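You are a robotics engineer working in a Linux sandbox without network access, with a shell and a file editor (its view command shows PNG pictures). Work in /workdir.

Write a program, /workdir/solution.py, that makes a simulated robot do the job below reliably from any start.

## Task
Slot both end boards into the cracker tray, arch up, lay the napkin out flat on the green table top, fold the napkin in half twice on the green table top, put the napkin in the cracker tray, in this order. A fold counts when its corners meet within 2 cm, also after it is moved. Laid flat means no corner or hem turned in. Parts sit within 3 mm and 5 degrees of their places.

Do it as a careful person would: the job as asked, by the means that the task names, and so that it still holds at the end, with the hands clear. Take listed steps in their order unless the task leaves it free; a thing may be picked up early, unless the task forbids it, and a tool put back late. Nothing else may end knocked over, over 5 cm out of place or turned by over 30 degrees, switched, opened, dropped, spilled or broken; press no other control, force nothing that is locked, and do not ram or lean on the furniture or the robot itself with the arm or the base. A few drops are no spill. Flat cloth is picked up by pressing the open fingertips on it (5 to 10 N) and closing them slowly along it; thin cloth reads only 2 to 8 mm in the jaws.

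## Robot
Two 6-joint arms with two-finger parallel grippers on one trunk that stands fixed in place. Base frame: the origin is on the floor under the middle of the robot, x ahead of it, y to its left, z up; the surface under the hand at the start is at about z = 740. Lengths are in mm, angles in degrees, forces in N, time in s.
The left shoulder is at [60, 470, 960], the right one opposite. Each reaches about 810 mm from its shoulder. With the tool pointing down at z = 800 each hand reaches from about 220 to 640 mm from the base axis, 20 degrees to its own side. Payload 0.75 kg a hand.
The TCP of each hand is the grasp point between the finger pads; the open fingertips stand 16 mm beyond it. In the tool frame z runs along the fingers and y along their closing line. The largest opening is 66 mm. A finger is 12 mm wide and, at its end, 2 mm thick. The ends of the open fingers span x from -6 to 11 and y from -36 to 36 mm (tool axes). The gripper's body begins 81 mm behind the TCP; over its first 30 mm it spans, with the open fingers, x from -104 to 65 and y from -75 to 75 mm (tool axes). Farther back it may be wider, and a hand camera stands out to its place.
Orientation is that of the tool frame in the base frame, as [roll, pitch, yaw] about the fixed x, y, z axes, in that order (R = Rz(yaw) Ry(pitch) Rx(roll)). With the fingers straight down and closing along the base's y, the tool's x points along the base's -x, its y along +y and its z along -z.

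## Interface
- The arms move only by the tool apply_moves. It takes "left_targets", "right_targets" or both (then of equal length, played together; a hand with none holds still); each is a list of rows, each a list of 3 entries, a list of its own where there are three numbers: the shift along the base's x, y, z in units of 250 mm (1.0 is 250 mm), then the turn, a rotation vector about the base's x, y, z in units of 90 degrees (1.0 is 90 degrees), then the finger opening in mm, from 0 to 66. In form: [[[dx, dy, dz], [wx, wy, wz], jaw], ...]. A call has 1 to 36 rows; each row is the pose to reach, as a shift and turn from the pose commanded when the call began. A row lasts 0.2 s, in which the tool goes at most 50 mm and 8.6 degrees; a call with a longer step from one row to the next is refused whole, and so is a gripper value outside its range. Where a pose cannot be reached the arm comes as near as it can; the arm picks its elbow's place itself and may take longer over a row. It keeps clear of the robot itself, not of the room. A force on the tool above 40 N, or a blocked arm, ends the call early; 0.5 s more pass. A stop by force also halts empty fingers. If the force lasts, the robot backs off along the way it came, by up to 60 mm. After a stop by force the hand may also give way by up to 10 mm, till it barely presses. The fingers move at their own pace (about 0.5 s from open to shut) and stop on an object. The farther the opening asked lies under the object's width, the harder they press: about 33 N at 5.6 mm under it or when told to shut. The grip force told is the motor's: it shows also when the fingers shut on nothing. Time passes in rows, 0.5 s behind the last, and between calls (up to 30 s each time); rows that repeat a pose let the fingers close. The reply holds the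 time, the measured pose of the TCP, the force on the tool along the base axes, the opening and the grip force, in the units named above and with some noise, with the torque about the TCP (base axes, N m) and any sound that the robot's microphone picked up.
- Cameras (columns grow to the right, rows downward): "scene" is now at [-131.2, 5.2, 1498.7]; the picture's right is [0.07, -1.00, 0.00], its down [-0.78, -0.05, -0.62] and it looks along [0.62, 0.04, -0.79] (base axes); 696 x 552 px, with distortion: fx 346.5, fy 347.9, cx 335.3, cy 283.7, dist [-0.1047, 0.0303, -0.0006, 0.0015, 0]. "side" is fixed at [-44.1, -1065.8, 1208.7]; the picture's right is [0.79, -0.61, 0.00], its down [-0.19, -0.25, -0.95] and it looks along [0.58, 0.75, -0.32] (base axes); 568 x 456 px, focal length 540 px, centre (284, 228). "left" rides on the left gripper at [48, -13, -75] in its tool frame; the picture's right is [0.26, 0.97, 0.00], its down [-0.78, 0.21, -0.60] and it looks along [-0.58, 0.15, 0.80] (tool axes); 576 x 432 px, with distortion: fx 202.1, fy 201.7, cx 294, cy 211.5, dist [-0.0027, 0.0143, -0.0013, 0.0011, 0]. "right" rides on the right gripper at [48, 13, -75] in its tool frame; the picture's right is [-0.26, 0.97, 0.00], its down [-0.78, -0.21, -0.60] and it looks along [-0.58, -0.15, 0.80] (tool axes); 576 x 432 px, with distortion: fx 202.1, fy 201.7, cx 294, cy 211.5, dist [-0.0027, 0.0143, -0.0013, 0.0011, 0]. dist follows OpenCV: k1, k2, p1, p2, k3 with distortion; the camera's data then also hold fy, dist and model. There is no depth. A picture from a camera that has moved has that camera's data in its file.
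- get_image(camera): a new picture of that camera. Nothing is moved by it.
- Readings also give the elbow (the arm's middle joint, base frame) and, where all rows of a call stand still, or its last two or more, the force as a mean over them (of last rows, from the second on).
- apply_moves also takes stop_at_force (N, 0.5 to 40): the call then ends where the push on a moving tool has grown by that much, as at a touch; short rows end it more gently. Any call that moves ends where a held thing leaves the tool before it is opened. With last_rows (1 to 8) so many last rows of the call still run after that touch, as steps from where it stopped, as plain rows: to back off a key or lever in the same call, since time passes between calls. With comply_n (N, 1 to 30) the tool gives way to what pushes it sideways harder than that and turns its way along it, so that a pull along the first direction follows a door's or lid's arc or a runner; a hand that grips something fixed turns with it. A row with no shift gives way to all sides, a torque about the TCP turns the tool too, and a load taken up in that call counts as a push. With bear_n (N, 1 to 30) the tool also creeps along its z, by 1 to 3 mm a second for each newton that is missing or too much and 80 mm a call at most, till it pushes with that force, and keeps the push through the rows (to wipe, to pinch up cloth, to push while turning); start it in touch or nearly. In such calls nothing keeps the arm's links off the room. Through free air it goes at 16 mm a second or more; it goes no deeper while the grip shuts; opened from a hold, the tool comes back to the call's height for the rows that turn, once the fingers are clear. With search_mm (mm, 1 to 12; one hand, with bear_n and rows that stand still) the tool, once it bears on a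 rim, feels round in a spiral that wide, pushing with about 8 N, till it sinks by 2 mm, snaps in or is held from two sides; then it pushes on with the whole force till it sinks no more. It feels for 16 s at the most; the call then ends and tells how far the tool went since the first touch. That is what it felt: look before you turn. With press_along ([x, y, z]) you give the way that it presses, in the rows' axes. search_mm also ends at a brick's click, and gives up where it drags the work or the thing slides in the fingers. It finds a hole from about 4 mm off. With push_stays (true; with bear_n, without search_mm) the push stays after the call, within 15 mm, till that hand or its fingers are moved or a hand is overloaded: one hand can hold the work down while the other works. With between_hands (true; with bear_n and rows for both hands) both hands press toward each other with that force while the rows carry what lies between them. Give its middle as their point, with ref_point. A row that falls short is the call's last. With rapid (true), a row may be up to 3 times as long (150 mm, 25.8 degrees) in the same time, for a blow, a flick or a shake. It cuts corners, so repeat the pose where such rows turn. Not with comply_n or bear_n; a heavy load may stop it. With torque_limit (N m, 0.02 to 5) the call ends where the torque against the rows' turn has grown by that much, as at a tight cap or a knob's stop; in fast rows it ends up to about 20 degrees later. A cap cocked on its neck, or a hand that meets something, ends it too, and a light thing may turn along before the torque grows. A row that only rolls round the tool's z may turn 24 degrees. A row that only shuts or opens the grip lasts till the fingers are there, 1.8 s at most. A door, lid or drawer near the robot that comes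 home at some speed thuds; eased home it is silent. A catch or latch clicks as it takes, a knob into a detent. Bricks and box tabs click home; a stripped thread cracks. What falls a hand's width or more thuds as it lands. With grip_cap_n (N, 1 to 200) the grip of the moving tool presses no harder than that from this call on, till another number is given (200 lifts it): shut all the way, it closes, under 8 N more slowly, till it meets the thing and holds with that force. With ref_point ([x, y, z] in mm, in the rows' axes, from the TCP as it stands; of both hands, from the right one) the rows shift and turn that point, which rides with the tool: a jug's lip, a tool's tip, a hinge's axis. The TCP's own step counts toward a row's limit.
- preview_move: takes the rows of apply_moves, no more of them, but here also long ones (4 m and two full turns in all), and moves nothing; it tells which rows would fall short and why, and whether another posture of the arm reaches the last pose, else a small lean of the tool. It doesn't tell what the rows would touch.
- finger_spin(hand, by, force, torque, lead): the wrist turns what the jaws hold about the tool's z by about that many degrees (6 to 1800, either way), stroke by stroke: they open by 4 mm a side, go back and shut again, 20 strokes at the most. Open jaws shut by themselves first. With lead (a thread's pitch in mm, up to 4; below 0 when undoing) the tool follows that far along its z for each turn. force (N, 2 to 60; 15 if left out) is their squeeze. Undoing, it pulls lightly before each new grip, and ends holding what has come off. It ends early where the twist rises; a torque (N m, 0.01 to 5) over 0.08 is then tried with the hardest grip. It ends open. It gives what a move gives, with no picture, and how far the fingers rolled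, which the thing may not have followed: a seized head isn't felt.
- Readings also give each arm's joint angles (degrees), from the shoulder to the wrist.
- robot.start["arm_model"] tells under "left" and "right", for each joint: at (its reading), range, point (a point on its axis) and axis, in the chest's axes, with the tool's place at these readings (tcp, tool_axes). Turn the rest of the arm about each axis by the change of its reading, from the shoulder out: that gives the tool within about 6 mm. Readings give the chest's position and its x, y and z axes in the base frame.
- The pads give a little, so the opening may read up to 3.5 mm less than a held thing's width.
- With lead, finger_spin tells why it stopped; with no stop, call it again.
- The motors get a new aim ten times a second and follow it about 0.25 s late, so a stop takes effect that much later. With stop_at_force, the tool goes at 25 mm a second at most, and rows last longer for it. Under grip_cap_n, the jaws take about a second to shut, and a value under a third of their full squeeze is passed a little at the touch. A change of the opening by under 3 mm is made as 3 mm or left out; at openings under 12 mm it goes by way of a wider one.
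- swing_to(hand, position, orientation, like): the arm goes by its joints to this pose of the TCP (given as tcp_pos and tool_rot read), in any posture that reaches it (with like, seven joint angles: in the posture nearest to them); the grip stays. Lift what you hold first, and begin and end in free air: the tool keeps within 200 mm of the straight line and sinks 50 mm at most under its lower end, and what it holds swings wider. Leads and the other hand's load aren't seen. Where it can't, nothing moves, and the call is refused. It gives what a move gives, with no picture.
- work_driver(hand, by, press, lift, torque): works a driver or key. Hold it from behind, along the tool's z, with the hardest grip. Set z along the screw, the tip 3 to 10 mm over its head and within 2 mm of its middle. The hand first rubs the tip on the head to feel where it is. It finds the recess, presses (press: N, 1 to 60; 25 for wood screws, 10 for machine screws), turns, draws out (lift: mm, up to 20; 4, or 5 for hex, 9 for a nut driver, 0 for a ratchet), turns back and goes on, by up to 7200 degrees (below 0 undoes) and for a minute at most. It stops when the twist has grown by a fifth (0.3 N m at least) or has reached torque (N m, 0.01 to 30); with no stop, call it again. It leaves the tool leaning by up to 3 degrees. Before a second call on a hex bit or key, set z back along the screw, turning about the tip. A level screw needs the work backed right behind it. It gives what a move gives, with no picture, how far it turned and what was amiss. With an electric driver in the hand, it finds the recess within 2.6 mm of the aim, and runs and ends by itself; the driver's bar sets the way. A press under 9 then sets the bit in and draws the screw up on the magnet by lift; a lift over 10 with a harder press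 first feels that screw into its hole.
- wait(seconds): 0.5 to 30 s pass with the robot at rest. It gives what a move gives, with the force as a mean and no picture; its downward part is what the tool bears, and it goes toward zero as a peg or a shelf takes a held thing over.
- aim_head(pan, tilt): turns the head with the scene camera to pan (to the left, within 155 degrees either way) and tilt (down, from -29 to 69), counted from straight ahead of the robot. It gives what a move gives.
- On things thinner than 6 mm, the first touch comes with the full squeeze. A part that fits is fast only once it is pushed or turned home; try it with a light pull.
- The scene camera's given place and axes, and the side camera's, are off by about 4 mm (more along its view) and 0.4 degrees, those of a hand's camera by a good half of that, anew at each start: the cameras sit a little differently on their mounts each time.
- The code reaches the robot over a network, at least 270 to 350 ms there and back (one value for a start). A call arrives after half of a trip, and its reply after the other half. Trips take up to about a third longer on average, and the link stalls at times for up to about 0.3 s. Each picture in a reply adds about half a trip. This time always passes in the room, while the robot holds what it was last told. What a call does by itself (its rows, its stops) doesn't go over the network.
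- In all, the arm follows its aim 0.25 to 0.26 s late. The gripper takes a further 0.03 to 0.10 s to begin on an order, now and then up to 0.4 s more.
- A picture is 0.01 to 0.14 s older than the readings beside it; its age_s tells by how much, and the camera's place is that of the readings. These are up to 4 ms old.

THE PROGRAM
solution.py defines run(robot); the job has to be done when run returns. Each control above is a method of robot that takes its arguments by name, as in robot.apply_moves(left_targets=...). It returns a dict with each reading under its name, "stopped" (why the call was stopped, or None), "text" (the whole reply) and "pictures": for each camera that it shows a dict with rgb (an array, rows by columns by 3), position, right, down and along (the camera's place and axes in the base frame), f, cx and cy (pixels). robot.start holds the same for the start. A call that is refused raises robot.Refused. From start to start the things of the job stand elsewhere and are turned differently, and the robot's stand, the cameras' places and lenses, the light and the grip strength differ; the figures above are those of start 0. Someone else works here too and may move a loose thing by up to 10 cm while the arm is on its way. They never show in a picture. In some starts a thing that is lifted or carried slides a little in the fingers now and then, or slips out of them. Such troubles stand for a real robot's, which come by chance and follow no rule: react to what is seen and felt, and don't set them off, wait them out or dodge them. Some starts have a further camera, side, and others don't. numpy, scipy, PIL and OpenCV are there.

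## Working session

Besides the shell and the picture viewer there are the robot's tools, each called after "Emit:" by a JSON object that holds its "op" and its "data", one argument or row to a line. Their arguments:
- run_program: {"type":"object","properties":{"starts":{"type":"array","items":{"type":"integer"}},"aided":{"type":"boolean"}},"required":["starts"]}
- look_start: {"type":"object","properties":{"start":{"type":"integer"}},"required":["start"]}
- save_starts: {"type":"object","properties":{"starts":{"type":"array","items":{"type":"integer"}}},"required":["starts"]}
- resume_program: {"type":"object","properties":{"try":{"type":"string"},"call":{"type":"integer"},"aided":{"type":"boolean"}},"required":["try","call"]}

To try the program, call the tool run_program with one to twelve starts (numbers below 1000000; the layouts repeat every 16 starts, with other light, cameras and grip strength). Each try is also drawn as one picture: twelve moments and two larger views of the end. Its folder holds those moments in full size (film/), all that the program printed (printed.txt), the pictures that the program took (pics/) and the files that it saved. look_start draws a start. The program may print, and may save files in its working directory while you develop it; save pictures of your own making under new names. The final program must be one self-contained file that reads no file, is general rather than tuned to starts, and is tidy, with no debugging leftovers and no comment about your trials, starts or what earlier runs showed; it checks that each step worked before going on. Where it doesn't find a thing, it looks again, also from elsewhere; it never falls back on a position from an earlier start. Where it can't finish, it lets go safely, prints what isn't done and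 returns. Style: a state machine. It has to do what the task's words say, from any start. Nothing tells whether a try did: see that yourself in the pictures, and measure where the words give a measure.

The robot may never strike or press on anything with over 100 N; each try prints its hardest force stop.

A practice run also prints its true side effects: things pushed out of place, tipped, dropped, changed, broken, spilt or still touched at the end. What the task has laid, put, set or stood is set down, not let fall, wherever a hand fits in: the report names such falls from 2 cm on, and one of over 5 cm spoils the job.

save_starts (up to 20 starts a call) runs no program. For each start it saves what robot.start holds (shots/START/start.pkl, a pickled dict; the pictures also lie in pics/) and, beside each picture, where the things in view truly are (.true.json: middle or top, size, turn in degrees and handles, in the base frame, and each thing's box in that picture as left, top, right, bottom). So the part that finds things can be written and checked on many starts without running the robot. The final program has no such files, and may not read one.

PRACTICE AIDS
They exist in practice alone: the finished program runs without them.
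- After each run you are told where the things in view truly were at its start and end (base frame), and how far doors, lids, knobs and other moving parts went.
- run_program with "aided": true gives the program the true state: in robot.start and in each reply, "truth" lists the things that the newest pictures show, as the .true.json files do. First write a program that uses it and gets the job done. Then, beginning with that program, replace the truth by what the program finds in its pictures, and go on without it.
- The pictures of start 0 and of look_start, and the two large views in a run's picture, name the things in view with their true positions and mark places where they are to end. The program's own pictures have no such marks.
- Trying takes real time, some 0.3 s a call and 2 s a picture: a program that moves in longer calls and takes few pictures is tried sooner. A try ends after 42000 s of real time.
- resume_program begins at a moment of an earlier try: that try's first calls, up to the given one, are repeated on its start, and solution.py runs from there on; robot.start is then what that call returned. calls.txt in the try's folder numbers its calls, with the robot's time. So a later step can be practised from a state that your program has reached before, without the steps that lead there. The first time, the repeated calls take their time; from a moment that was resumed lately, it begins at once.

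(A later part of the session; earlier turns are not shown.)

```bash
cd /workdir; cat src/j_job.py
```

```text
# ---------------------------------------------------------------- the job

STEPS = ("slot both end boards into the tray", "lay the napkin out flat", "fold the napkin twice", "put the napkin in the tray")
GAZES = ((0.0, 52.0), (-12.0, 55.0), (12.0, 49.0))
ASIDE = (0.0, 220.0, 0.0)

# Per state: how often it may be entered, and the state that follows a setback in it.
STATES = {
    "orient": (4, "orient"), "fetch_board": (8, "count_boards"), "seat_board": (10, "count_boards"),
    "count_boards": (14, "count_boards"), "spread": (80, "set_down"), "drag": (14, "set_down"), "peel": (8, "set_down"),
    "hang": (22, "set_down"), "turn": (24, "set_down"), "shove": (24, "set_down"), "draw_back": (24, "set_down"),
    "smooth": (12, "set_down"), "fold": (8, "set_down"), "check_fold": (40, "set_down"), "aim": (14, "set_down"),
    "gather": (10, "set_down"), "stow": (10, "set_down"), "inspect": (10, "inspect"),
    "retrieve": (6, "set_down"), "set_down": (24, "set_down"), "give_up": (2, "give_up")}


class Job:
    """The state machine: each state is a method that returns the name of the next."""

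    def __init__(self, robot):
        self.rig = Rig(robot)
        self.arms = self.left, self.right = self.rig.left, self.rig.right
        self.joiner, self.hands = Joiner(self.rig, self.right), Hands(self.rig)
        self.steps_done, self.visits, self.setbacks, self.gaze = 0, dict.fromkeys(STATES, 0), dict.fromkeys(STATES, 0), 0
        self.tray, self.seated, self.slot, self.rack_moved = None, [], None, pose()
        self.table, self.cloth, self.home, self.goal, self.rest = None, None, None, None, None
        self.leading, self.moves, self.open_corner, self.aims = np.zeros(3), [], None, 0

    def run(self):
        state = "orient"
        while state != "done":
            state = self.step(state)
        print("Not done: " + "; ".join(STEPS[self.steps_done:]) if self.steps_done < len(STEPS) else "The job is done.")

    def step(self, state):
        limit, recovery = STATES[state]
        self.visits[state] += 1
        if self.visits[state] > limit:
            return "done" if state == "give_up" else "give_up"
        try:
            return getattr(self, state)()
        except Setback as setback:
            print(f"{state}: {setback}")
            self.setbacks[state] += 1
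            return recovery

    # ------------------------------------------------------------ looking

    @property
    def tray_pose(self):
        return self.tray[0].frame.world

    def search(self, find, name):
        """What find makes of a scene picture; as long as that is None, the head looks from another direction."""
        for _ in GAZES:
            found = find(self.rig.look())
            if found is not None:
                return found
            self.gaze = (self.gaze + 1) % len(GAZES)
            self.rig.call("aim_head", pan=GAZES[self.gaze][0], tilt=GAZES[self.gaze][1])
        raise Setback(f"{name} is not to be seen")

    def track_tray(self, shot):
        """Brings the tray's place up to date; returns the picture if that shows it."""
        if self.tray is not None:
            tray = tray_bodies(self.tray_pose, self.seated)
            if best_fit([shot], [tray], outline=(5, 3), edge=(2, 1.5))[1] > 0.55:
                self.tray = tray
                return shot
        T = find_tray(shot, self.seated)
        if T is None:
            return None
        self.tray = tray_bodies(T, self.seated)
        return shot

    def view_napkin(self):
        """Looks at the table with the hands out of the way; the cloth is None if the napkin is all in the tray."""
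        def find(shot):
            table = self.track_tray(shot) and Table(shot, self.tray_pose)
            return table if table and (table.cloth is not None or table.stowed is not None or table.draped) else None

        self.rig.park(*self.arms)
        self.table = self.search(find, "the napkin")
        self.cloth = None if self.table.cloth is None else Cloth(self.table)
        self.home = free_middle(self.table)
        return self.table, self.cloth

    def orient(self):
        """Finds the tray, and calibrates both arms and all cameras on it."""
        rig, left, right = self.rig, self.left, self.right
        rig.park(left, right)
        rig.call("aim_head", pan=GAZES[self.gaze][0], tilt=GAZES[self.gaze][1])
        self.search(self.track_tray, "the tray")
        tray = self.tray_pose
        middle, views = tray[:3, 3] + UP * 20, []
        for group in ([(right, middle + [-80, -40, 350], 180, 8), (left, [380, 330, 1000], 90, 52)],
                      [(right, middle + [-60, 230, 260], 90, 48)],
                      [(right, middle + [40, -120, 280], 90, 0), (left, [450, 150, 1000], 45, 50)],
                      [(right, middle + [-100, -200, 300], 230, 45), (left, [330, 20, 1000], 100, 45)]):
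            rig.travel({arm: arm.nearest(viewing_pose(middle, np.array(eye), yaw, slant)) for arm, eye, yaw, slant in group})
            for arm, *_ in group:
                shot = rig.look(arm, 15, 5)
                mount = measure_mount(shot, arm)
                if fit([shot], [Body(TRAY, Frame(tray))], outline=(40, 30, 20, 10, 5)).min() > 0.5:
                    views.append((arm, arm.q.copy(), shot, mount))
        rig.park(left, right)
        self.tray = tray_bodies(calibrate(rig, rig.look(), views, tray), ())
        return "fetch_board"

    # ------------------------------------------------------------ the boards

    def fetch_board(self):
        """Takes the nearest board out of the rack."""
        def find(shot):
            rack = self.track_tray(shot) and find_rack(shot, [-1, 1][len(self.seated):], self.tray)
            return rack and (rack, Table(shot, self.tray_pose))

        self.rig.park(self.right)
        rack, table = self.search(find, "the rack")
        self.slot = max({-1, 1} - set(self.seated), key=lambda side: apart(self.tray_pose @ slot_pose(side), rack[0].frame.world)[0])
        rack = self.joiner.take(rack, *plan_fetch(self.right, rack, self.tray, self.slot), self.tray)
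        move, T = plan_pull(self.right, rack, self.joiner.grip, self.tray, table, self.rack_moved)
        if not np.allclose(move, pose()):
            self.joiner.pull(T)
            self.rack_moved = self.rack_moved @ move
        self.joiner.lift()
        return "seat_board"

    def seat_board(self):
        """Slots the board in the hand into the tray."""
        ways = ways_to_seat(self.right, self.right.pose, self.joiner.grip, self.tray, self.slot, -2.0)
        if not ways:
            raise Setback("the slot is out of reach")
        tray = self.joiner.seat(self.tray, ways[0][1], self.seated)
        self.seated.append(self.slot)
        self.tray = tray_bodies(tray[0].frame.world, self.seated)
        return self.after_boards()

    def count_boards(self):
        """After a setback: goes on with a board that is still in the fingers, or else looks which slots are filled."""
        if self.joiner.grip is not None and self.joiner.holds():
            self.joiner.lift()
            self.search(self.track_tray, "the tray")
            return "seat_board"
        self.joiner.back_off()
        self.rig.park(self.right)
        self.seated = seated_boards(self.search(self.track_tray, "the tray"), self.tray_pose)
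        self.tray = tray_bodies(self.tray_pose, self.seated)
        return self.after_boards()

    def after_boards(self):
        if len(self.seated) < 2:
            return "fetch_board"
        self.steps_done = 1
        return "spread"

    # ------------------------------------------------------------ laying the napkin flat

    def spread(self):
        """Looks at the napkin and decides how to get it flat."""
        table, cloth = self.view_napkin()
        self.steps_done, self.goal = 1, self.home
        if cloth is None or (table.stowed is not None or table.draped) and cloth.share < 0.3:
            return "retrieve"
        lenience = min(1 + 0.04 * max(len(self.moves) - 8, 0), 1.4)
        if cloth.outline[:, 0].min() > table.near + 4:
            if cloth.flaws(cloth.ears if self.just("smooth") else ()) < lenience:
                self.steps_done = 2
                return "fold"
            if self.just("shove") and cloth.flaws(cloth.ears) < lenience:
                return "smooth"
        if cloth.nearly_open and sum(move in ("turn", "shove") for move in self.moves[-9:]) < 9:
            if cloth.worst_hem(self.leading) != NEAR_HEM and not self.just("turn"):
                return "turn"
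            if not self.just("shove", "shove"):
                return "shove"
        if not cloth.nearly_open and self.moves[-4:].count("hang") >= 3 and "drag" not in self.moves[-4:]:
            self.goal = self.home + ASIDE
        if np.linalg.norm(cloth.middle - self.goal) > 130:
            return "drag"
        return "peel" if cloth.share < 0.35 and any(map(self.just, ("fold", "hang", "stow"))) else "hang"

    def just(self, *moves):
        """Whether these were the last things done to the napkin."""
        return tuple(self.moves[-len(moves):]) == moves

    def note(self, move):
        self.moves.append(move)
        self.open_corner = None

    def drag(self):
        """Slides the napkin over the table by its foremost part, which also loosens a heap."""
        strokes = plan_drag(self.table, self.cloth, self.arms, self.goal)
        if strokes is None:
            raise Setback("the napkin is out of reach")
        self.note("drag")
        self.hands.draw(strokes)
        self.leading = np.zeros(3)
        return "spread"

    def peel(self):
        """Opens a folded or tightly heaped napkin by carrying its uppermost corner over the rest."""
        plan = plan_peel(self.table, self.cloth, self.left, heading(-90) if self.open_corner is None else self.open_corner)
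        if plan is None:
            return "hang"
        self.note("peel")
        self.hands.take(plan[0])
        self.hands.follow(plan[1], speed=130)
        self.hands.release([self.left])
        self.leading = np.zeros(3)
        return "spread"

    def hang(self):
        """Lifts the napkin by the ends of its most hem-like edge, stretches it and lays it out."""
        margin = CORNER_INSET + 5 * self.setbacks["hang"] % 15
        edges = self.cloth.edges(self.leading)
        plan = plan_hang(self.table, edges, self.cloth, self.arms, self.home, margin)
        if edges and edges[0][0] < 4 and (plan is None or plan[0] > edges[0][0] + 3.5) and not self.just("swivel"):
            strokes = plan_swivel(self.table, self.cloth, self.arms, self.home, *edges[0][1:])
            if strokes:
                self.note("swivel")
                self.hands.draw(strokes)
                self.leading = np.zeros(3)
                return "spread"
        if plan is None:
            self.goal = self.home + ASIDE
            return "drag"
        _, poses, way = plan
        self.note("hang")
        self.hands.take(poses)
        paths = plan_lift(self.table, self.pair(), self.home)
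        if paths is None:
            raise Setback("the napkin cannot be lifted")
        self.hands.follow(paths, speed=130, hold=2)
        self.hands.stretch(self.left, self.right)
        lay, paths = plan_opening(self.table, self.pair(), self.home, way)
        self.hands.lay_out(paths, lay.travel)
        self.leading = lay.travel
        return "spread"

    def pair(self):
        return Pair({arm: arm.pose for arm in self.arms})

    def turn(self):
        """Gives the napkin a quarter turn on the table, to bring its worst hem toward the robot."""
        self.note("turn")
        rest = resting_place(self.table, self.arms, self.home)
        for way in {RIGHT_HEM: [-1], FAR_HEM: [-1, 1], LEFT_HEM: [1]}[self.cloth.worst_hem(self.leading)]:
            spin = 90 * way + wrap(bearing(rest[1] - rest[0]) - bearing(self.cloth.normals[FAR_HEM]))
            strokes = plan_turn(self.table, self.cloth, self.arms, rest.mean(axis=0), spin)
            if strokes:
                self.hands.draw(strokes)
                self.leading = rot_z(90 * way) @ self.leading
                return "spread"
        return "hang"

    def shove(self):
        """Pushes the napkin over the table's near edge, where a hem that is turned in drops open."""
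        self.note("shove")
        self.rest = resting_place(self.table, self.arms, self.home)
        strokes = plan_shove(self.table, self.cloth, self.arms, self.rest)
        if strokes is None:
            return "hang"
        self.hands.draw(strokes)
        return "draw_back"

    def draw_back(self):
        """Draws the napkin back onto the table by its far corners, which pulls it smooth."""
        table, cloth = self.view_napkin()
        strokes = cloth and plan_draw_back(table, cloth, self.arms, self.rest)
        if not strokes:
            return "spread" if cloth is None else "drag"
        self.hands.draw(strokes)
        return "spread"

    def smooth(self):
        """Strokes corner tips that stand up outward and presses them flat."""
        self.note("smooth")
        for k in self.cloth.ears:
            stroke = plan_smoothing(self.table, self.arms, self.cloth.corners[k], unit(self.cloth.corners[k] - self.cloth.middle))
            if stroke:
                self.hands.smooth(*stroke)
                self.rig.park(stroke[0])
        return "spread"

    # ------------------------------------------------------------ folding and stowing

    def fold(self):
        """Lifts the napkin by its middle line and lays it down doubled; then swings one end of the crease onto the other."""
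        left, right = self.arms
        plan = plan_fold(self.table, self.arms, self.cloth.corners, self.tray_pose)
        if plan is None or self.setbacks["fold"] % 3 == 2:
            self.setbacks["fold"] += plan is not None
            return "hang" if self.just("shove", "shove") else "shove"
        poses, lay, paths = plan
        self.note("fold")
        self.hands.take(poses)
        self.hands.lay_fold(paths)
        other_end = right.tip
        self.hands.release([right], 14 * lay.travel)
        self.rig.park(right)
        swing = swing_path(self.table, left, left.pose, other_end, lay.travel)
        if swing is None:
            raise Setback("the second fold is out of reach")
        self.hands.follow(swing, 0, -3, speed=100)
        self.hands.follow(swing, -3, None, speed=100)
        self.hands.release([left], 14 * lay.travel)
        self.open_corner, self.aims = -unit(lay.travel + lay.across), 0
        return "check_fold"

    def check_fold(self):
        """Looks whether the napkin is a neat quarter, and whether its closed corner points to the tray."""
        _, cloth = self.view_napkin()
        if cloth is None or not cloth.folded:
            print("The napkin does not lie neatly folded; laying it out again.")
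            return "spread"
        corner, outward = cloth.corner_toward(-self.open_corner)
        self.open_corner = -outward
        if self.aims < 3 and (Haul(self.tray_pose, cloth.middle).direction @ outward < math.cos(math.radians(22))
                              or tray_distance(self.tray_pose, corner) < 22):
            return "aim"
        return "stow" if self.steps_done == 3 else "gather"

    def aim(self):
        """Turns the folded napkin so that its closed corner points to the tray."""
        self.aims += 1
        plan = plan_twist(self.table, self.arms, self.cloth, -self.open_corner, self.tray_pose)
        if plan is None:
            raise Setback("the folded napkin is out of reach")
        self.hands.twist(*plan)
        self.open_corner = rot_z(tool_yaw(plan[2]) - tool_yaw(plan[1])) @ self.open_corner
        return "check_fold"

    def gather(self):
        """Looks at the napkin's four corners from close by and brings them together."""
        corner, outward = self.cloth.corner_toward(self.open_corner)
        poses = plan_straddle(self.table, self.right, self.left, corner, outward)
        if poses is None:
            return "aim" if self.aims < 3 else "spread"
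        if not self.hands.gather(poses, self.right, self.left, corner, outward):
            print("The napkin's corners do not meet; laying it out again.")
            return "spread"
        self.steps_done = 3
        return "check_fold"

    def stow(self):
        """Takes the folded napkin by its closed corner and draws it over the rim into the tray."""
        arm, middle = self.right, self.cloth.middle
        corner, outward = self.cloth.corner_toward(-self.open_corner)
        poses = plan_straddle(self.table, self.left, arm, corner, outward, lambda T: Haul(self.tray_pose, middle).path(arm, T))
        if poses is None:
            return "aim" if self.aims < 3 else "spread"
        self.hands.bite(poses, self.left, arm, corner, outward)
        self.track_tray(self.rig.look())
        path = Haul(self.tray_pose, middle).path(arm, arm.pose)
        if path is None:
            raise Setback("the tray is out of reach with the napkin")
        self.note("stow")
        self.hands.follow({arm: path}, speed=90)
        self.hands.release([arm], gap=PINCH_GAP)
        return "inspect"

    def inspect(self):
        """Looks whether the napkin lies in the tray."""
        table, cloth = self.view_napkin()
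        if table.stowed is None or table.draped or cloth is not None and cloth.share > 0.03:
            print("The napkin is not all in the tray; laying it out again.")
            return "spread"
        self.steps_done = 4
        return "done"

    # ------------------------------------------------------------ recovery

    def retrieve(self):
        """Pinches the napkin where it lies in the tray, to lay it back on the table."""
        depth = depth_in(self.table.stowed & self.table.chart.polygon(apply(self.tray_pose, box([-70, 70], [-70, 70], [0]))))
        point = self.table.chart.place(np.unravel_index(depth.argmax(), depth.shape))
        stances = [stance for along in (0, 45, 90, 135)
                   for stance in self.table.stances(self.right, point, along + 20 * self.visits["retrieve"], level=TRAY_FLOOR)]
        if not stances:
            raise Setback("the napkin is out of reach in the tray")
        self.hands.take({self.right: min(stances, key=lambda stance: stance[0])[1]})
        return "set_down"

    def set_down(self):
        """Lays what the hands still hold of the napkin on the free table, and frees them."""
        holding = [arm for arm in self.arms if holds_cloth(arm)]
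        if holding and (max(arm.tip[2] for arm in holding) > TABLE_Z + 70 or tray_distance(self.tray_pose, holding[0].tip) < 1):
            self.open_corner = None
            self.hands.rise([arm for arm in self.arms if arm not in holding and arm.tip[2] < TABLE_Z + 30])
            self.rig.park(*(arm for arm in self.arms if arm not in holding))
            self.rig.move(plan_setting_down(self.table, holding, self.home), speed=110)
        self.hands.release([arm for arm in self.arms if arm in holding or arm.tip[2] < TABLE_Z + 30], gap=DRAW_GAP)
        return "spread" if self.open_corner is None else "check_fold"

    def give_up(self):
        """Puts down what the hands hold and takes them clear."""
        if self.joiner.grip is not None and self.joiner.holds():
            self.joiner.stand_in(self.tray)
        elif self.table is not None:
            self.set_down()
        self.rig.park(*self.arms)
        return "done"


def run(robot):
    Job(robot).run()
```

```bash
cd /workdir; cat src/g_cloth.py src/i_hands.py
```

```text
# ---------------------------------------------------------------- the napkin as the scene camera shows it

SIDE, CHECK_PERIOD = 340.0, 29.8
RIGHT_HEM, FAR_HEM, LEFT_HEM, NEAR_HEM = range(4)


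class Cloth:
    """The napkin's outline on the table, the four straight sides that fit it best, and the run of its checks."""

    def __init__(self, table):
        self.chart = table.chart
        self.outline = self.find_outline(table)
        mask = np.zeros(table.cloth.shape, np.uint8)
        mask = cv2.fillPoly(mask, [np.round(self.chart.cells(self.outline)[:, ::-1] * 16).astype(np.int32)], 1, shift=4) > 0
        self.points = self.chart.place(np.argwhere(mask))
        self.share = cv2.contourArea(self.outline[:, :2].astype(np.float32)) / SIDE ** 2
        self.middle = self.points.mean(axis=0)
        self.depth = self.chart.cell * (depth_in(mask) - np.where(mask, 1, 0))
        self.hull = np.sort(spatial.ConvexHull(self.outline[:, :2]).vertices)
        self.grain = self.find_grain(table.yellow, mask)
        self.corners, self.ragged = self.fit_sides()
        sides = np.roll(self.corners, -1, axis=0) - self.corners
        self.lengths = np.linalg.norm(sides, axis=1)
        self.normals = np.array([unit(sides[k - 1] - sides[k - 3]) for k in range(4)])
        self.blunt = spatial.distance.cdist(self.corners, self.outline).min(axis=1)
        self.peaks = self.outline[(self.outline @ (self.corners - np.roll(self.corners, 2, axis=0)).T).argmax(axis=0)]
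        self.skew = np.linalg.norm(self.corners[0] - self.corners[2]) - np.linalg.norm(self.corners[1] - self.corners[3])

    def find_outline(self, table):
        """Points round the cloth, counter-clockwise, where the picture's red falls off most steeply."""
        contour = max(cv2.findContours(table.cloth.astype(np.uint8), cv2.RETR_LIST, cv2.CHAIN_APPROX_NONE)[0], key=len)
        contour = contour[:, 0, ::-1].copy()
        rough = self.chart.place(contour if cv2.contourArea(contour, oriented=True) > 0 else contour[::-1])
        rough = ndimage.gaussian_filter1d(rough, 1.0, axis=0, mode="wrap")
        outward = np.cross(ndimage.gaussian_filter1d(rough, 2.0, axis=0, order=1, mode="wrap"), UP)
        outward /= np.linalg.norm(outward, axis=1, keepdims=True) + 1e-9
        steps = np.arange(-8.0, 4.1)
        red = self.chart.value(table.red, (rough[:, None] + steps[:, None] * outward[:, None]).reshape(-1, 3))
        fall = np.maximum(-np.diff(red.reshape(len(rough), -1), axis=1), 0) ** 2 + 1e-5
        fall = ndimage.gaussian_filter1d(fall, 1.0, axis=0, mode="wrap")
        return rough + outward * (fall @ (steps[1:] - 0.5) / fall.sum(axis=1))[:, None]

    def find_grain(self, yellow, mask):
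        """Per cell a complex number: its angle is four times the checks' bearing, its size (to 1) how plain they are."""
        window = ndimage.find_objects(mask.astype(np.uint8))[0]
        inside, x, y = grown(mask, -1)[window], self.chart.x[window], self.chart.y[window]

        def mean(image):
            return cv2.GaussianBlur((image * inside).astype(np.float32), (0, 0), 17 / self.chart.cell)

        weight = mean(1.0) + 1e-3
        signal, grain = yellow[window] - mean(yellow[window]) / weight, np.zeros(mask.shape, complex)
        for angle in range(0, 180, 10):
            phase = 2 * math.pi / CHECK_PERIOD * (x * heading(angle)[0] + y * heading(angle)[1])
            power = mean(signal * np.cos(phase)) ** 2 + mean(signal * np.sin(phase)) ** 2
            grain[window] += power * np.exp(4j * math.radians(angle))
        grain[window] /= weight * mean(signal ** 2) + 1e-6
        return grain

    def fit_sides(self):
        """Corners (counter-clockwise from near right), and how far the outline strays from the side after each."""
        yaw = wrap(cv2.minAreaRect(self.outline[self.hull, :2].astype(np.float32))[2], 90)
        normals = np.array([heading(yaw - 90 + 90 * k) for k in range(4)])
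        behind = (self.outline @ normals.T).max(axis=0) - self.outline @ normals.T
        lines, ragged = [], []
        for k, normal in enumerate(normals):
            along = np.cross(UP, normal)
            points = self.outline[behind.argmin(axis=1) == k]
            if len(points) < 8:
                points = self.outline[np.argsort(behind[:, k])[:8]]
            u, v = points @ along, points @ normal
            slope, level = 0.0, np.percentile(v, 70)
            for scale in (12, 6, 3, 2):
                slope, level = np.polyfit(u, v, 1, w=1 / (1 + ((v - slope * u - level) / scale) ** 2))
            slope = np.clip(slope, -0.6, 0.6)
            lines.append(np.r_[(normal - slope * along)[:2], level])
            ragged.append(np.percentile(np.abs(v - slope * u - level), 97))
        lines = np.array(lines)
        corners = [np.linalg.solve(lines[[k - 1, k], :2], lines[[k - 1, k], 2]) for k in range(4)]
        return np.c_[corners, np.full(4, TABLE_Z)], np.array(ragged)

    @property
    def nearly_open(self):
        return self.share > 0.8 and self.lengths.min() > 260 and self.blunt.max() < 45

    @property
    def tuck(self):
        """How much of the napkin's length is missing at the near hem, on the worse side."""
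        return max(SIDE + 6 - self.lengths[0] + self.blunt[0], SIDE + 6 - self.lengths[2] + self.blunt[3])

    def worst_hem(self, suspect):
        """The hem that seems most turned in. Missing length is put down to the hem on the suspect side, or else the near one."""
        bent, short = np.maximum(self.blunt - 4, 0), np.maximum(SIDE + 3 - self.lengths, 0)
        need = bent + np.roll(bent, -1) + np.maximum(self.ragged - 5, 0) + 0.5 * np.maximum(np.roll(short, 1), np.roll(short, -1))
        return np.argmax((need + 0.5) * np.where(self.normals @ suspect > 0.7, 1.6, 1) * [0.8, 0.7, 0.8, 1])

    @property
    def ears(self):
        """The near corners of which just the tip is missing from the outline, as when a crease holds it upright."""
        return [k for k in (0, 3) if 10 <= self.blunt[k] < 20]

    def flaws(self, excused=()):
        """How far the napkin is from lying flat and square, leaving some corners aside; under 1 it does."""
        return max((SIDE + 6 - self.lengths.min()) / 10, max(np.delete(self.blunt / [10, 7, 7, 10], list(excused))),
                   self.ragged.max() / (10 + 3 * len(excused)), abs(self.skew) / 14, (1.03 - self.share) / 0.04)

    @property
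    def folded(self):
        """Whether the outline is that of the napkin folded twice, with no layer standing far out."""
        return (np.abs(self.lengths - SIDE / 2 - 6).max() < 22 and self.ragged.max() < 21 and self.blunt.max() < 26
                and abs(self.skew) < 28)

    def corner_toward(self, direction):
        """The corner that points this way most nearly, and the direction in which it does."""
        k = np.argmax(self.corners @ direction)
        return self.corners[k], unit(self.corners[k] - self.corners[k - 2])

    def tips(self):
        """Indices of the outline's points at which its convex hull turns."""
        kept = self.hull
        while len(kept) > 3:
            before, here, after = (self.outline[np.roll(kept, step)] for step in (1, 0, -1))
            areas = np.cross(here - before, after - here)[:, 2]
            if np.min(areas / np.linalg.norm(after - before, axis=1)) > 6:
                break
            kept = np.delete(kept, np.argmin(areas / np.linalg.norm(after - before, axis=1)))
        return kept

    def edges(self, leading):
        """(cost, start, end) of stretches of the outline, counter-clockwise; the more like a whole hem, the cheaper."""
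        found = []
        for i, j in itertools.permutations(self.tips(), 2):
            a, b = self.outline[i], self.outline[j]
            length, along = np.linalg.norm(b - a), unit(b - a)
            outward = np.cross(along, UP)
            off = (np.roll(self.outline, -i, axis=0)[:(j - i) % len(self.outline) + 1] - a) @ outward
            if not 140 < length < 420 or off.max() > 50:
                continue
            strip = a + np.linspace(0.1, 0.9, 12)[:, None] * (b - a) - 16 * outward
            turned = (self.grain * np.exp(-4j * math.radians(bearing(along)))).real
            beyond = np.mean(np.abs((self.points[::7] - (a + b) / 2) @ along) > length / 2 + 10)
            found.append((abs(length - SIDE) / (20 if self.nearly_open else 45) + np.mean(np.maximum(off, -0.6 * off)) / 5 + 6 * beyond
                          + 2.5 * (1 - min(self.chart.value(turned, strip).mean(), 1)) + 2 * max(outward @ leading, 0), a, b))
        return sorted(found, key=lambda edge: edge[0])

    def spot(self, target, along, gap, margin):
        """The point nearest the target at which both open fingertips stand this far inside the outline."""
        steps = np.arange(-90, 91, 2.0)
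        points = (target + np.stack(np.meshgrid(steps, steps, [0.0]), axis=-1)).reshape(-1, 3)
        depth = [self.chart.value(self.depth, points + part * gap / 2 * heading(along)) for part in (-1, 0, 1)]
        points = points[np.min(depth, axis=0) >= margin]
        return points[np.linalg.norm(points - target, axis=1).argmin()] if len(points) else None


def find_hem(shot, point, outward):
    """(normal, distance from the origin) of the cloth's outermost edge near a point on its level; or None."""
    u, v = np.meshgrid(np.arange(-26, 27, 2.0), np.arange(-24, 24.1, 0.5), indexing="ij")
    along = np.cross(UP, outward)
    pixels = shot.pixels((point + u[..., None] * along + v[..., None] * outward).reshape(-1, 3)).reshape(*u.shape, 2)
    cloth = np.clip((shot.sample(shot.red, pixels) - 0.04) / 0.09, 0, 1)
    seen = shot.clear(pixels) & (shot.sample(shot.light, pixels) > 0.2)
    step = ndimage.correlate1d(cloth, np.array([1, 1, 1, 0, -1, -1, -1]) / 3, axis=1)
    step = np.where(ndimage.minimum_filter1d(seen, 7, axis=1), step, 0)
    rows = np.flatnonzero(step.max(axis=1) > 0.45)
    if len(rows) < 8:
        return None
    u, v = u[rows, 0], v[0, step[rows].argmax(axis=1)]
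    slope, level = 0.0, np.median(v)
    for scale in (4.0, 2.0, 1.5):
        slope, level = np.polyfit(u, v, 1, w=1 / (1 + ((v - slope * u - level) / scale) ** 2))
    normal = outward - np.clip(slope, -0.2, 0.2) * along
    return normal, normal @ point + level


def find_corner(shot, corner, outward):
    """Where the two hems meet in a close view of a corner that is expected here and points this way; or None."""
    normals = [rot_z(side) @ outward for side in (45, -45)]
    for _ in range(2):
        hems = [find_hem(shot, corner - 34 * other, normal) for normal, other in (normals, normals[::-1])]
        if None in hems:
            return None
        corner = np.r_[np.linalg.solve([normal[:2] for normal, _ in hems], [level for _, level in hems]), corner[2]]
    return corner


def bluntness(shot, corner, outward):
    """How far the cloth ends short of the point where its hems meet: half the distance between the tips of its layers."""
    short, aside = np.meshgrid(np.arange(-4, 30, 0.5), np.arange(-22, 22.1, 0.5), indexing="ij")
    points = corner - short[..., None] * outward + aside[..., None] * np.cross(UP, outward)
    pixels = shot.pixels(points.reshape(-1, 3)).reshape(*short.shape, 2)
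    cloth = (shot.sample(shot.red, pixels) > 0.085) & shot.clear(pixels) & (np.abs(aside) < short + 6)
    return short[np.argmax(np.r_[cloth.sum(axis=1)[:-1], 9] > 3), 0]


# ---------------------------------------------------------------- handling cloth

PINCH_FORCE, THINNEST_CLOTH, THICKEST_CLOTH, HEM_DIP = 12.0, 1.0, 16.0, 5.0
NEAT_CORNER, GATHER_DEPTH, GATHER_GAPS = 6.5, 6.0, (16.0, 12.0, 8.0)


def holds_cloth(arm):
    return arm.jaw == 0 and THINNEST_CLOTH < arm.gap <= THICKEST_CLOTH


class Hands:
    """What the fingers do with cloth."""

    def __init__(self, rig):
        self.rig = rig

    def approach(self, poses, jaw):
        self.hover(poses, jaw)
        self.lower(poses)

    def hover(self, poses, jaw):
        """Takes the hands over these poses: together, or one by one where they get in each other's way."""
        goals = {arm: shifted(T, UP * 45) for arm, T in poses.items()}
        try:
            self.rig.travel(goals, jaw=jaw, height=860)
        except Setback:
            self.rig.park(*goals)
            for arm, T in goals.items():
                self.rig.travel({arm: T}, jaw=jaw, height=860)

    def lower(self, poses):
        self.rig.move({arm: shifted(T, UP * (arm.floor + 12)) for arm, T in poses.items()}, speed=120)
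        self.rig.move({arm: shifted(T, UP * (arm.floor + 3)) for arm, T in poses.items()}, speed=50)

    def feel_floor(self, arms):
        """Notes the height at which the fingertips read when they bear on the table."""
        for arm in arms:
            edge = apply(arm.pose, box([-1.0, 9.4], [0.0], [TIP]))[:, 2].min() - TABLE_Z - 0.5
            arm.floor = float(np.clip(edge, -7.0, arm.floor + 4.0))

    def bear(self, rows, force, **options):
        """Bears on the table through rows of (pose, opening) for each arm."""
        return self.rig.play({arm: [(arm.joints(T), jaw) for T, jaw in steps] for arm, steps in rows.items()},
                             bear_n=force, press_along=DOWN, **options)

    @staticmethod
    def righted(arm, angle):
        """The arm's pose, tipped by as much of this angle as a row and the arm's reach allow."""
        poses = (tipped(arm.pose, part * np.clip(angle, -7, 7)) for part in (1.0, 0.7, 0.4))
        return next((T for T in poses if arm.slack(T) > 0), arm.pose)

    def pinch(self, arms, gap, force, creep=(0.0, 0.0, 0.0)):
        """Bears on the cloth with both open fingertips alike and shuts them; returns the arms that hold nothing."""
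        self.bear({arm: [(arm.pose, gap)] * 3 for arm in arms}, force)
        level = {arm: self.righted(arm, -1.3 * tilt_of(arm.pose)) for arm in arms}
        self.bear({arm: [(T, gap)] * 3 + [(shifted(T, creep), 0.0)] for arm, T in level.items()}, force)
        if any(arm.gap > THICKEST_CLOTH for arm in arms):
            self.bear({arm: [(arm.pose, 0.0)] for arm in arms}, force)
        self.feel_floor(arms)
        return [arm for arm in arms if not holds_cloth(arm)]

    def take(self, poses):
        """Pinches the cloth with these poses and lifts it a little; a hand that misses tries once more."""
        self.approach(poses, PINCH_GAP)
        empty = self.pinch(poses, PINCH_GAP, PINCH_FORCE)
        if empty:
            self.bear({arm: [(arm.pose, PINCH_GAP + 8)] for arm in empty}, 6)
            empty = self.pinch(empty, PINCH_GAP + 8, PINCH_FORCE + 4)
        if empty:
            self.unpinch(poses)
            raise Setback("the fingers did not get hold of the napkin")
        self.follow({arm: [shifted(arm.pose, UP * 18)] for arm in poses}, speed=80)

    def sight(self, arm, corner, outward):
        """A corner of the folded napkin as the camera of the hand above it shows it, and its bluntness."""
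        shot = self.rig.look(arm)
        corner = find_corner(shot, np.r_[corner[:2], TABLE_Z + arm.floor + 2], outward)
        if corner is None:
            raise Setback("the napkin's corner is not where it was")
        return corner, bluntness(shot, corner, outward)

    def pin(self, arm, T):
        """Holds the napkin down until this hand is moved again; fingers that close on a corner would squeeze it out."""
        self.lower({arm: T})
        self.bear({arm: [(arm.pose, STROKE_GAP)] * 3}, 6, push_stays=True)

    def straddle(self, arm, T, goal, outward):
        """Sets the open fingertips on the bare table on either side of a corner, with their middle on this point."""
        aim = goal
        for attempt in range(4):
            if attempt:
                self.rig.move({arm: shifted(arm.pose, UP * 16)}, speed=50)
            T = shifted(T, (aim - tip_of(T)) * [1, 1, 0])
            self.lower({arm: T})
            self.rig.settle({arm: shifted(T, UP * (arm.floor + 3))}, 2.0, 1)
            self.bear({arm: [(arm.pose, WIDE_GAP)] * 3}, 6)
            miss = (arm.tip - goal) * [1, 1, 0]
            if abs(np.cross(miss, outward)[2]) < 5 and abs(miss @ outward) < 3.5:
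                break
            aim = aim - 0.6 * miss

    def gather(self, poses, pinning, arm, corner, outward):
        """Nudges the tips of a corner's layers together between the fingers, if they lie apart; returns whether they then meet."""
        self.hover(poses, {pinning: STROKE_GAP, arm: WIDE_GAP})
        corner, short = self.sight(arm, corner, outward)
        for gap in GATHER_GAPS:
            if short < NEAT_CORNER:
                break
            if not pinning.pressing:
                self.pin(pinning, poses[pinning])
            self.straddle(arm, poses[arm], corner - outward * (short + GATHER_DEPTH), outward)
            level = self.righted(arm, -1.3 * tilt_of(arm.pose))
            self.bear({arm: [(level, WIDE_GAP)] * 2 + [(level, jaw) for jaw in np.linspace(WIDE_GAP, gap, 6)[1:]]}, 6)
            self.bear({arm: [(arm.pose, gap), (arm.pose, gap + 14)]}, 4)
            self.rig.move({arm: shifted(arm.pose, UP * 16)}, speed=50)
            self.rig.move({arm: shifted(poses[arm], UP * 45)}, jaw=WIDE_GAP, hold=2)
            corner, short = self.sight(arm, corner - outward * short / 2, outward)
        self.rise([pinning] if pinning.pressing else [])
        return short < NEAT_CORNER + 2

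    def bite(self, poses, pinning, arm, corner, outward):
        """Shuts the fingers on all layers of a corner, from the bare table on either side, and lifts it a little."""
        self.hover(poses, {pinning: STROKE_GAP, arm: WIDE_GAP})
        self.pin(pinning, poses[pinning])
        self.straddle(arm, poses[arm], self.sight(arm, corner, outward)[0] - outward * BITE_DEPTH, outward)
        if self.pinch([arm], WIDE_GAP, PINCH_FORCE, -5 * outward):
            raise Setback("the fingers did not get hold of the napkin's corner")
        self.rise([pinning])
        self.rig.park(pinning)
        self.follow({arm: [shifted(arm.pose, UP * 22)]}, speed=80)

    def twist(self, arm, first, last):
        """Turns the cloth on the table under both open fingertips."""
        self.approach({arm: first}, WIDE_GAP)
        self.bear({arm: [(arm.pose, WIDE_GAP)] * 3}, 4)
        self.bear({arm: [(self.righted(arm, -1.3 * tilt_of(arm.pose)), WIDE_GAP)] * 2}, 4)
        self.rig.move({arm: shifted(last, UP * (arm.pose[2, 3] - first[2, 3]))}, speed=80, hold=1, bear_n=4, press_along=DOWN)
        self.rise([arm])

    def smooth(self, arm, first, last):
        """Skims the cloth from the first pose to the last, and presses on it there."""
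        self.approach({arm: first}, STROKE_GAP)
        self.rig.move({arm: shifted(last, UP * (arm.floor + 4))}, speed=40, hold=1)
        self.bear({arm: [(arm.pose, STROKE_GAP)] * 8}, PINCH_FORCE)
        self.rise([arm])

    def follow(self, paths, first=0, last=None, **options):
        """Moves along a stretch of planned paths with the cloth in the fingers."""
        reply = self.rig.move({arm: path[first:last] for arm, path in paths.items()}, **options)
        if not all(map(holds_cloth, paths)):
            raise Setback("the napkin slipped from the fingers")
        if reply["stopped"] or any(apart(arm.pose, path[first:last][-1])[0] > 40 for arm, path in paths.items()):
            raise Setback("the hands fell short with the napkin")

    def lay_fold(self, paths):
        """Lifts cloth by its fold line, lets it come to rest and lays it down."""
        self.follow(paths, 0, -4, speed=130, hold=3)
        self.follow(paths, -4, None, speed=110)

    def lay_out(self, paths, travel):
        """Lays down cloth that hangs from near its leading end, and draws that straight with the leading fingertips."""
        self.follow(paths, 0, -6, speed=130, hold=3)
        self.follow(paths, -6, -3, speed=110)
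        self.follow(paths, -3, -1, speed=60)
        self.bear({arm: [(arm.pose, 0.0)] * 2 for arm in paths}, 4)
        rows = {}
        for arm, (*_, down, end) in paths.items():
            first = self.righted(arm, -HEM_DIP * np.sign(down[:3, 1] @ travel) - tilt_of(arm.pose))
            end = shifted(end, UP * (tip_of(first) - tip_of(end))[2])
            last = next((T for T in [tipped(end, tilt_of(first) - tilt_of(end))] if arm.slack(T) > 0), end)
            rows[arm] = [(first, 0.0)] + [(blend(first, last, part), DRAW_GAP) for part in (0, 0.25, 0.5, 0.75, 1, 1)]
        self.bear(rows, 4)
        self.rise(paths)

    def stretch(self, moving, holding):
        """Draws one hand away from the other until the cloth between them is taut."""
        pair = Pair({arm: arm.pose for arm in (moving, holding)})
        outward = pair.outward(moving)
        if pair.span < WHOLE_SPAN - 20:
            self.rig.move({moving: [moving.nearest(shifted(moving.pose, outward * step)) for step in (-8, 3)]}, speed=50, hold=1)
            taut = moving.nearest(shifted(moving.pose, outward * (WHOLE_SPAN - pair.span)))
            if moving.slack(taut) > 0:
                self.rig.move({moving: taut}, speed=25, stop_at_force=5)
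        if not (holds_cloth(moving) and holds_cloth(holding)):
            raise Setback("the napkin slipped from the fingers")

    def rise(self, arms, sweep=(0.0, 0.0, 0.0)):
        if arms:
            self.rig.move({arm: [arm.nearest(shifted(arm.pose, sweep + UP * height)) for height in (6, 70)] for arm in arms},
                          speed=110)

    def release(self, arms, sweep=(0.0, 0.0, 0.0), gap=16.0):
        """Opens the fingers and draws them off the cloth."""
        if arms:
            self.rig.grip(arms, gap)
        self.rise(arms, sweep)

    def unpinch(self, arms):
        """Opens the fingers on the table, so that they smooth out what they had drawn up, and lifts them."""
        self.bear({arm: [(arm.pose, 0.0)] * 2 + [(arm.pose, PINCH_GAP)] for arm in arms}, 5)
        self.rise(arms)

    def draw(self, strokes):
        """Sets the fingertips on the cloth and slides it over the table along these paths."""
        self.approach({arm: path[0] for arm, path in strokes.items()}, STROKE_GAP)
        self.bear({arm: [(arm.pose, STROKE_GAP)] * 2 for arm in strokes}, 4)
        self.rig.move({arm: [shifted(T, (arm.pose - path[0])[:3, 3]) for T in path[1:]] for arm, path in strokes.items()},
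                      speed=100, hold=1, bear_n=4, press_along=DOWN)
        self.rise(strokes)
```

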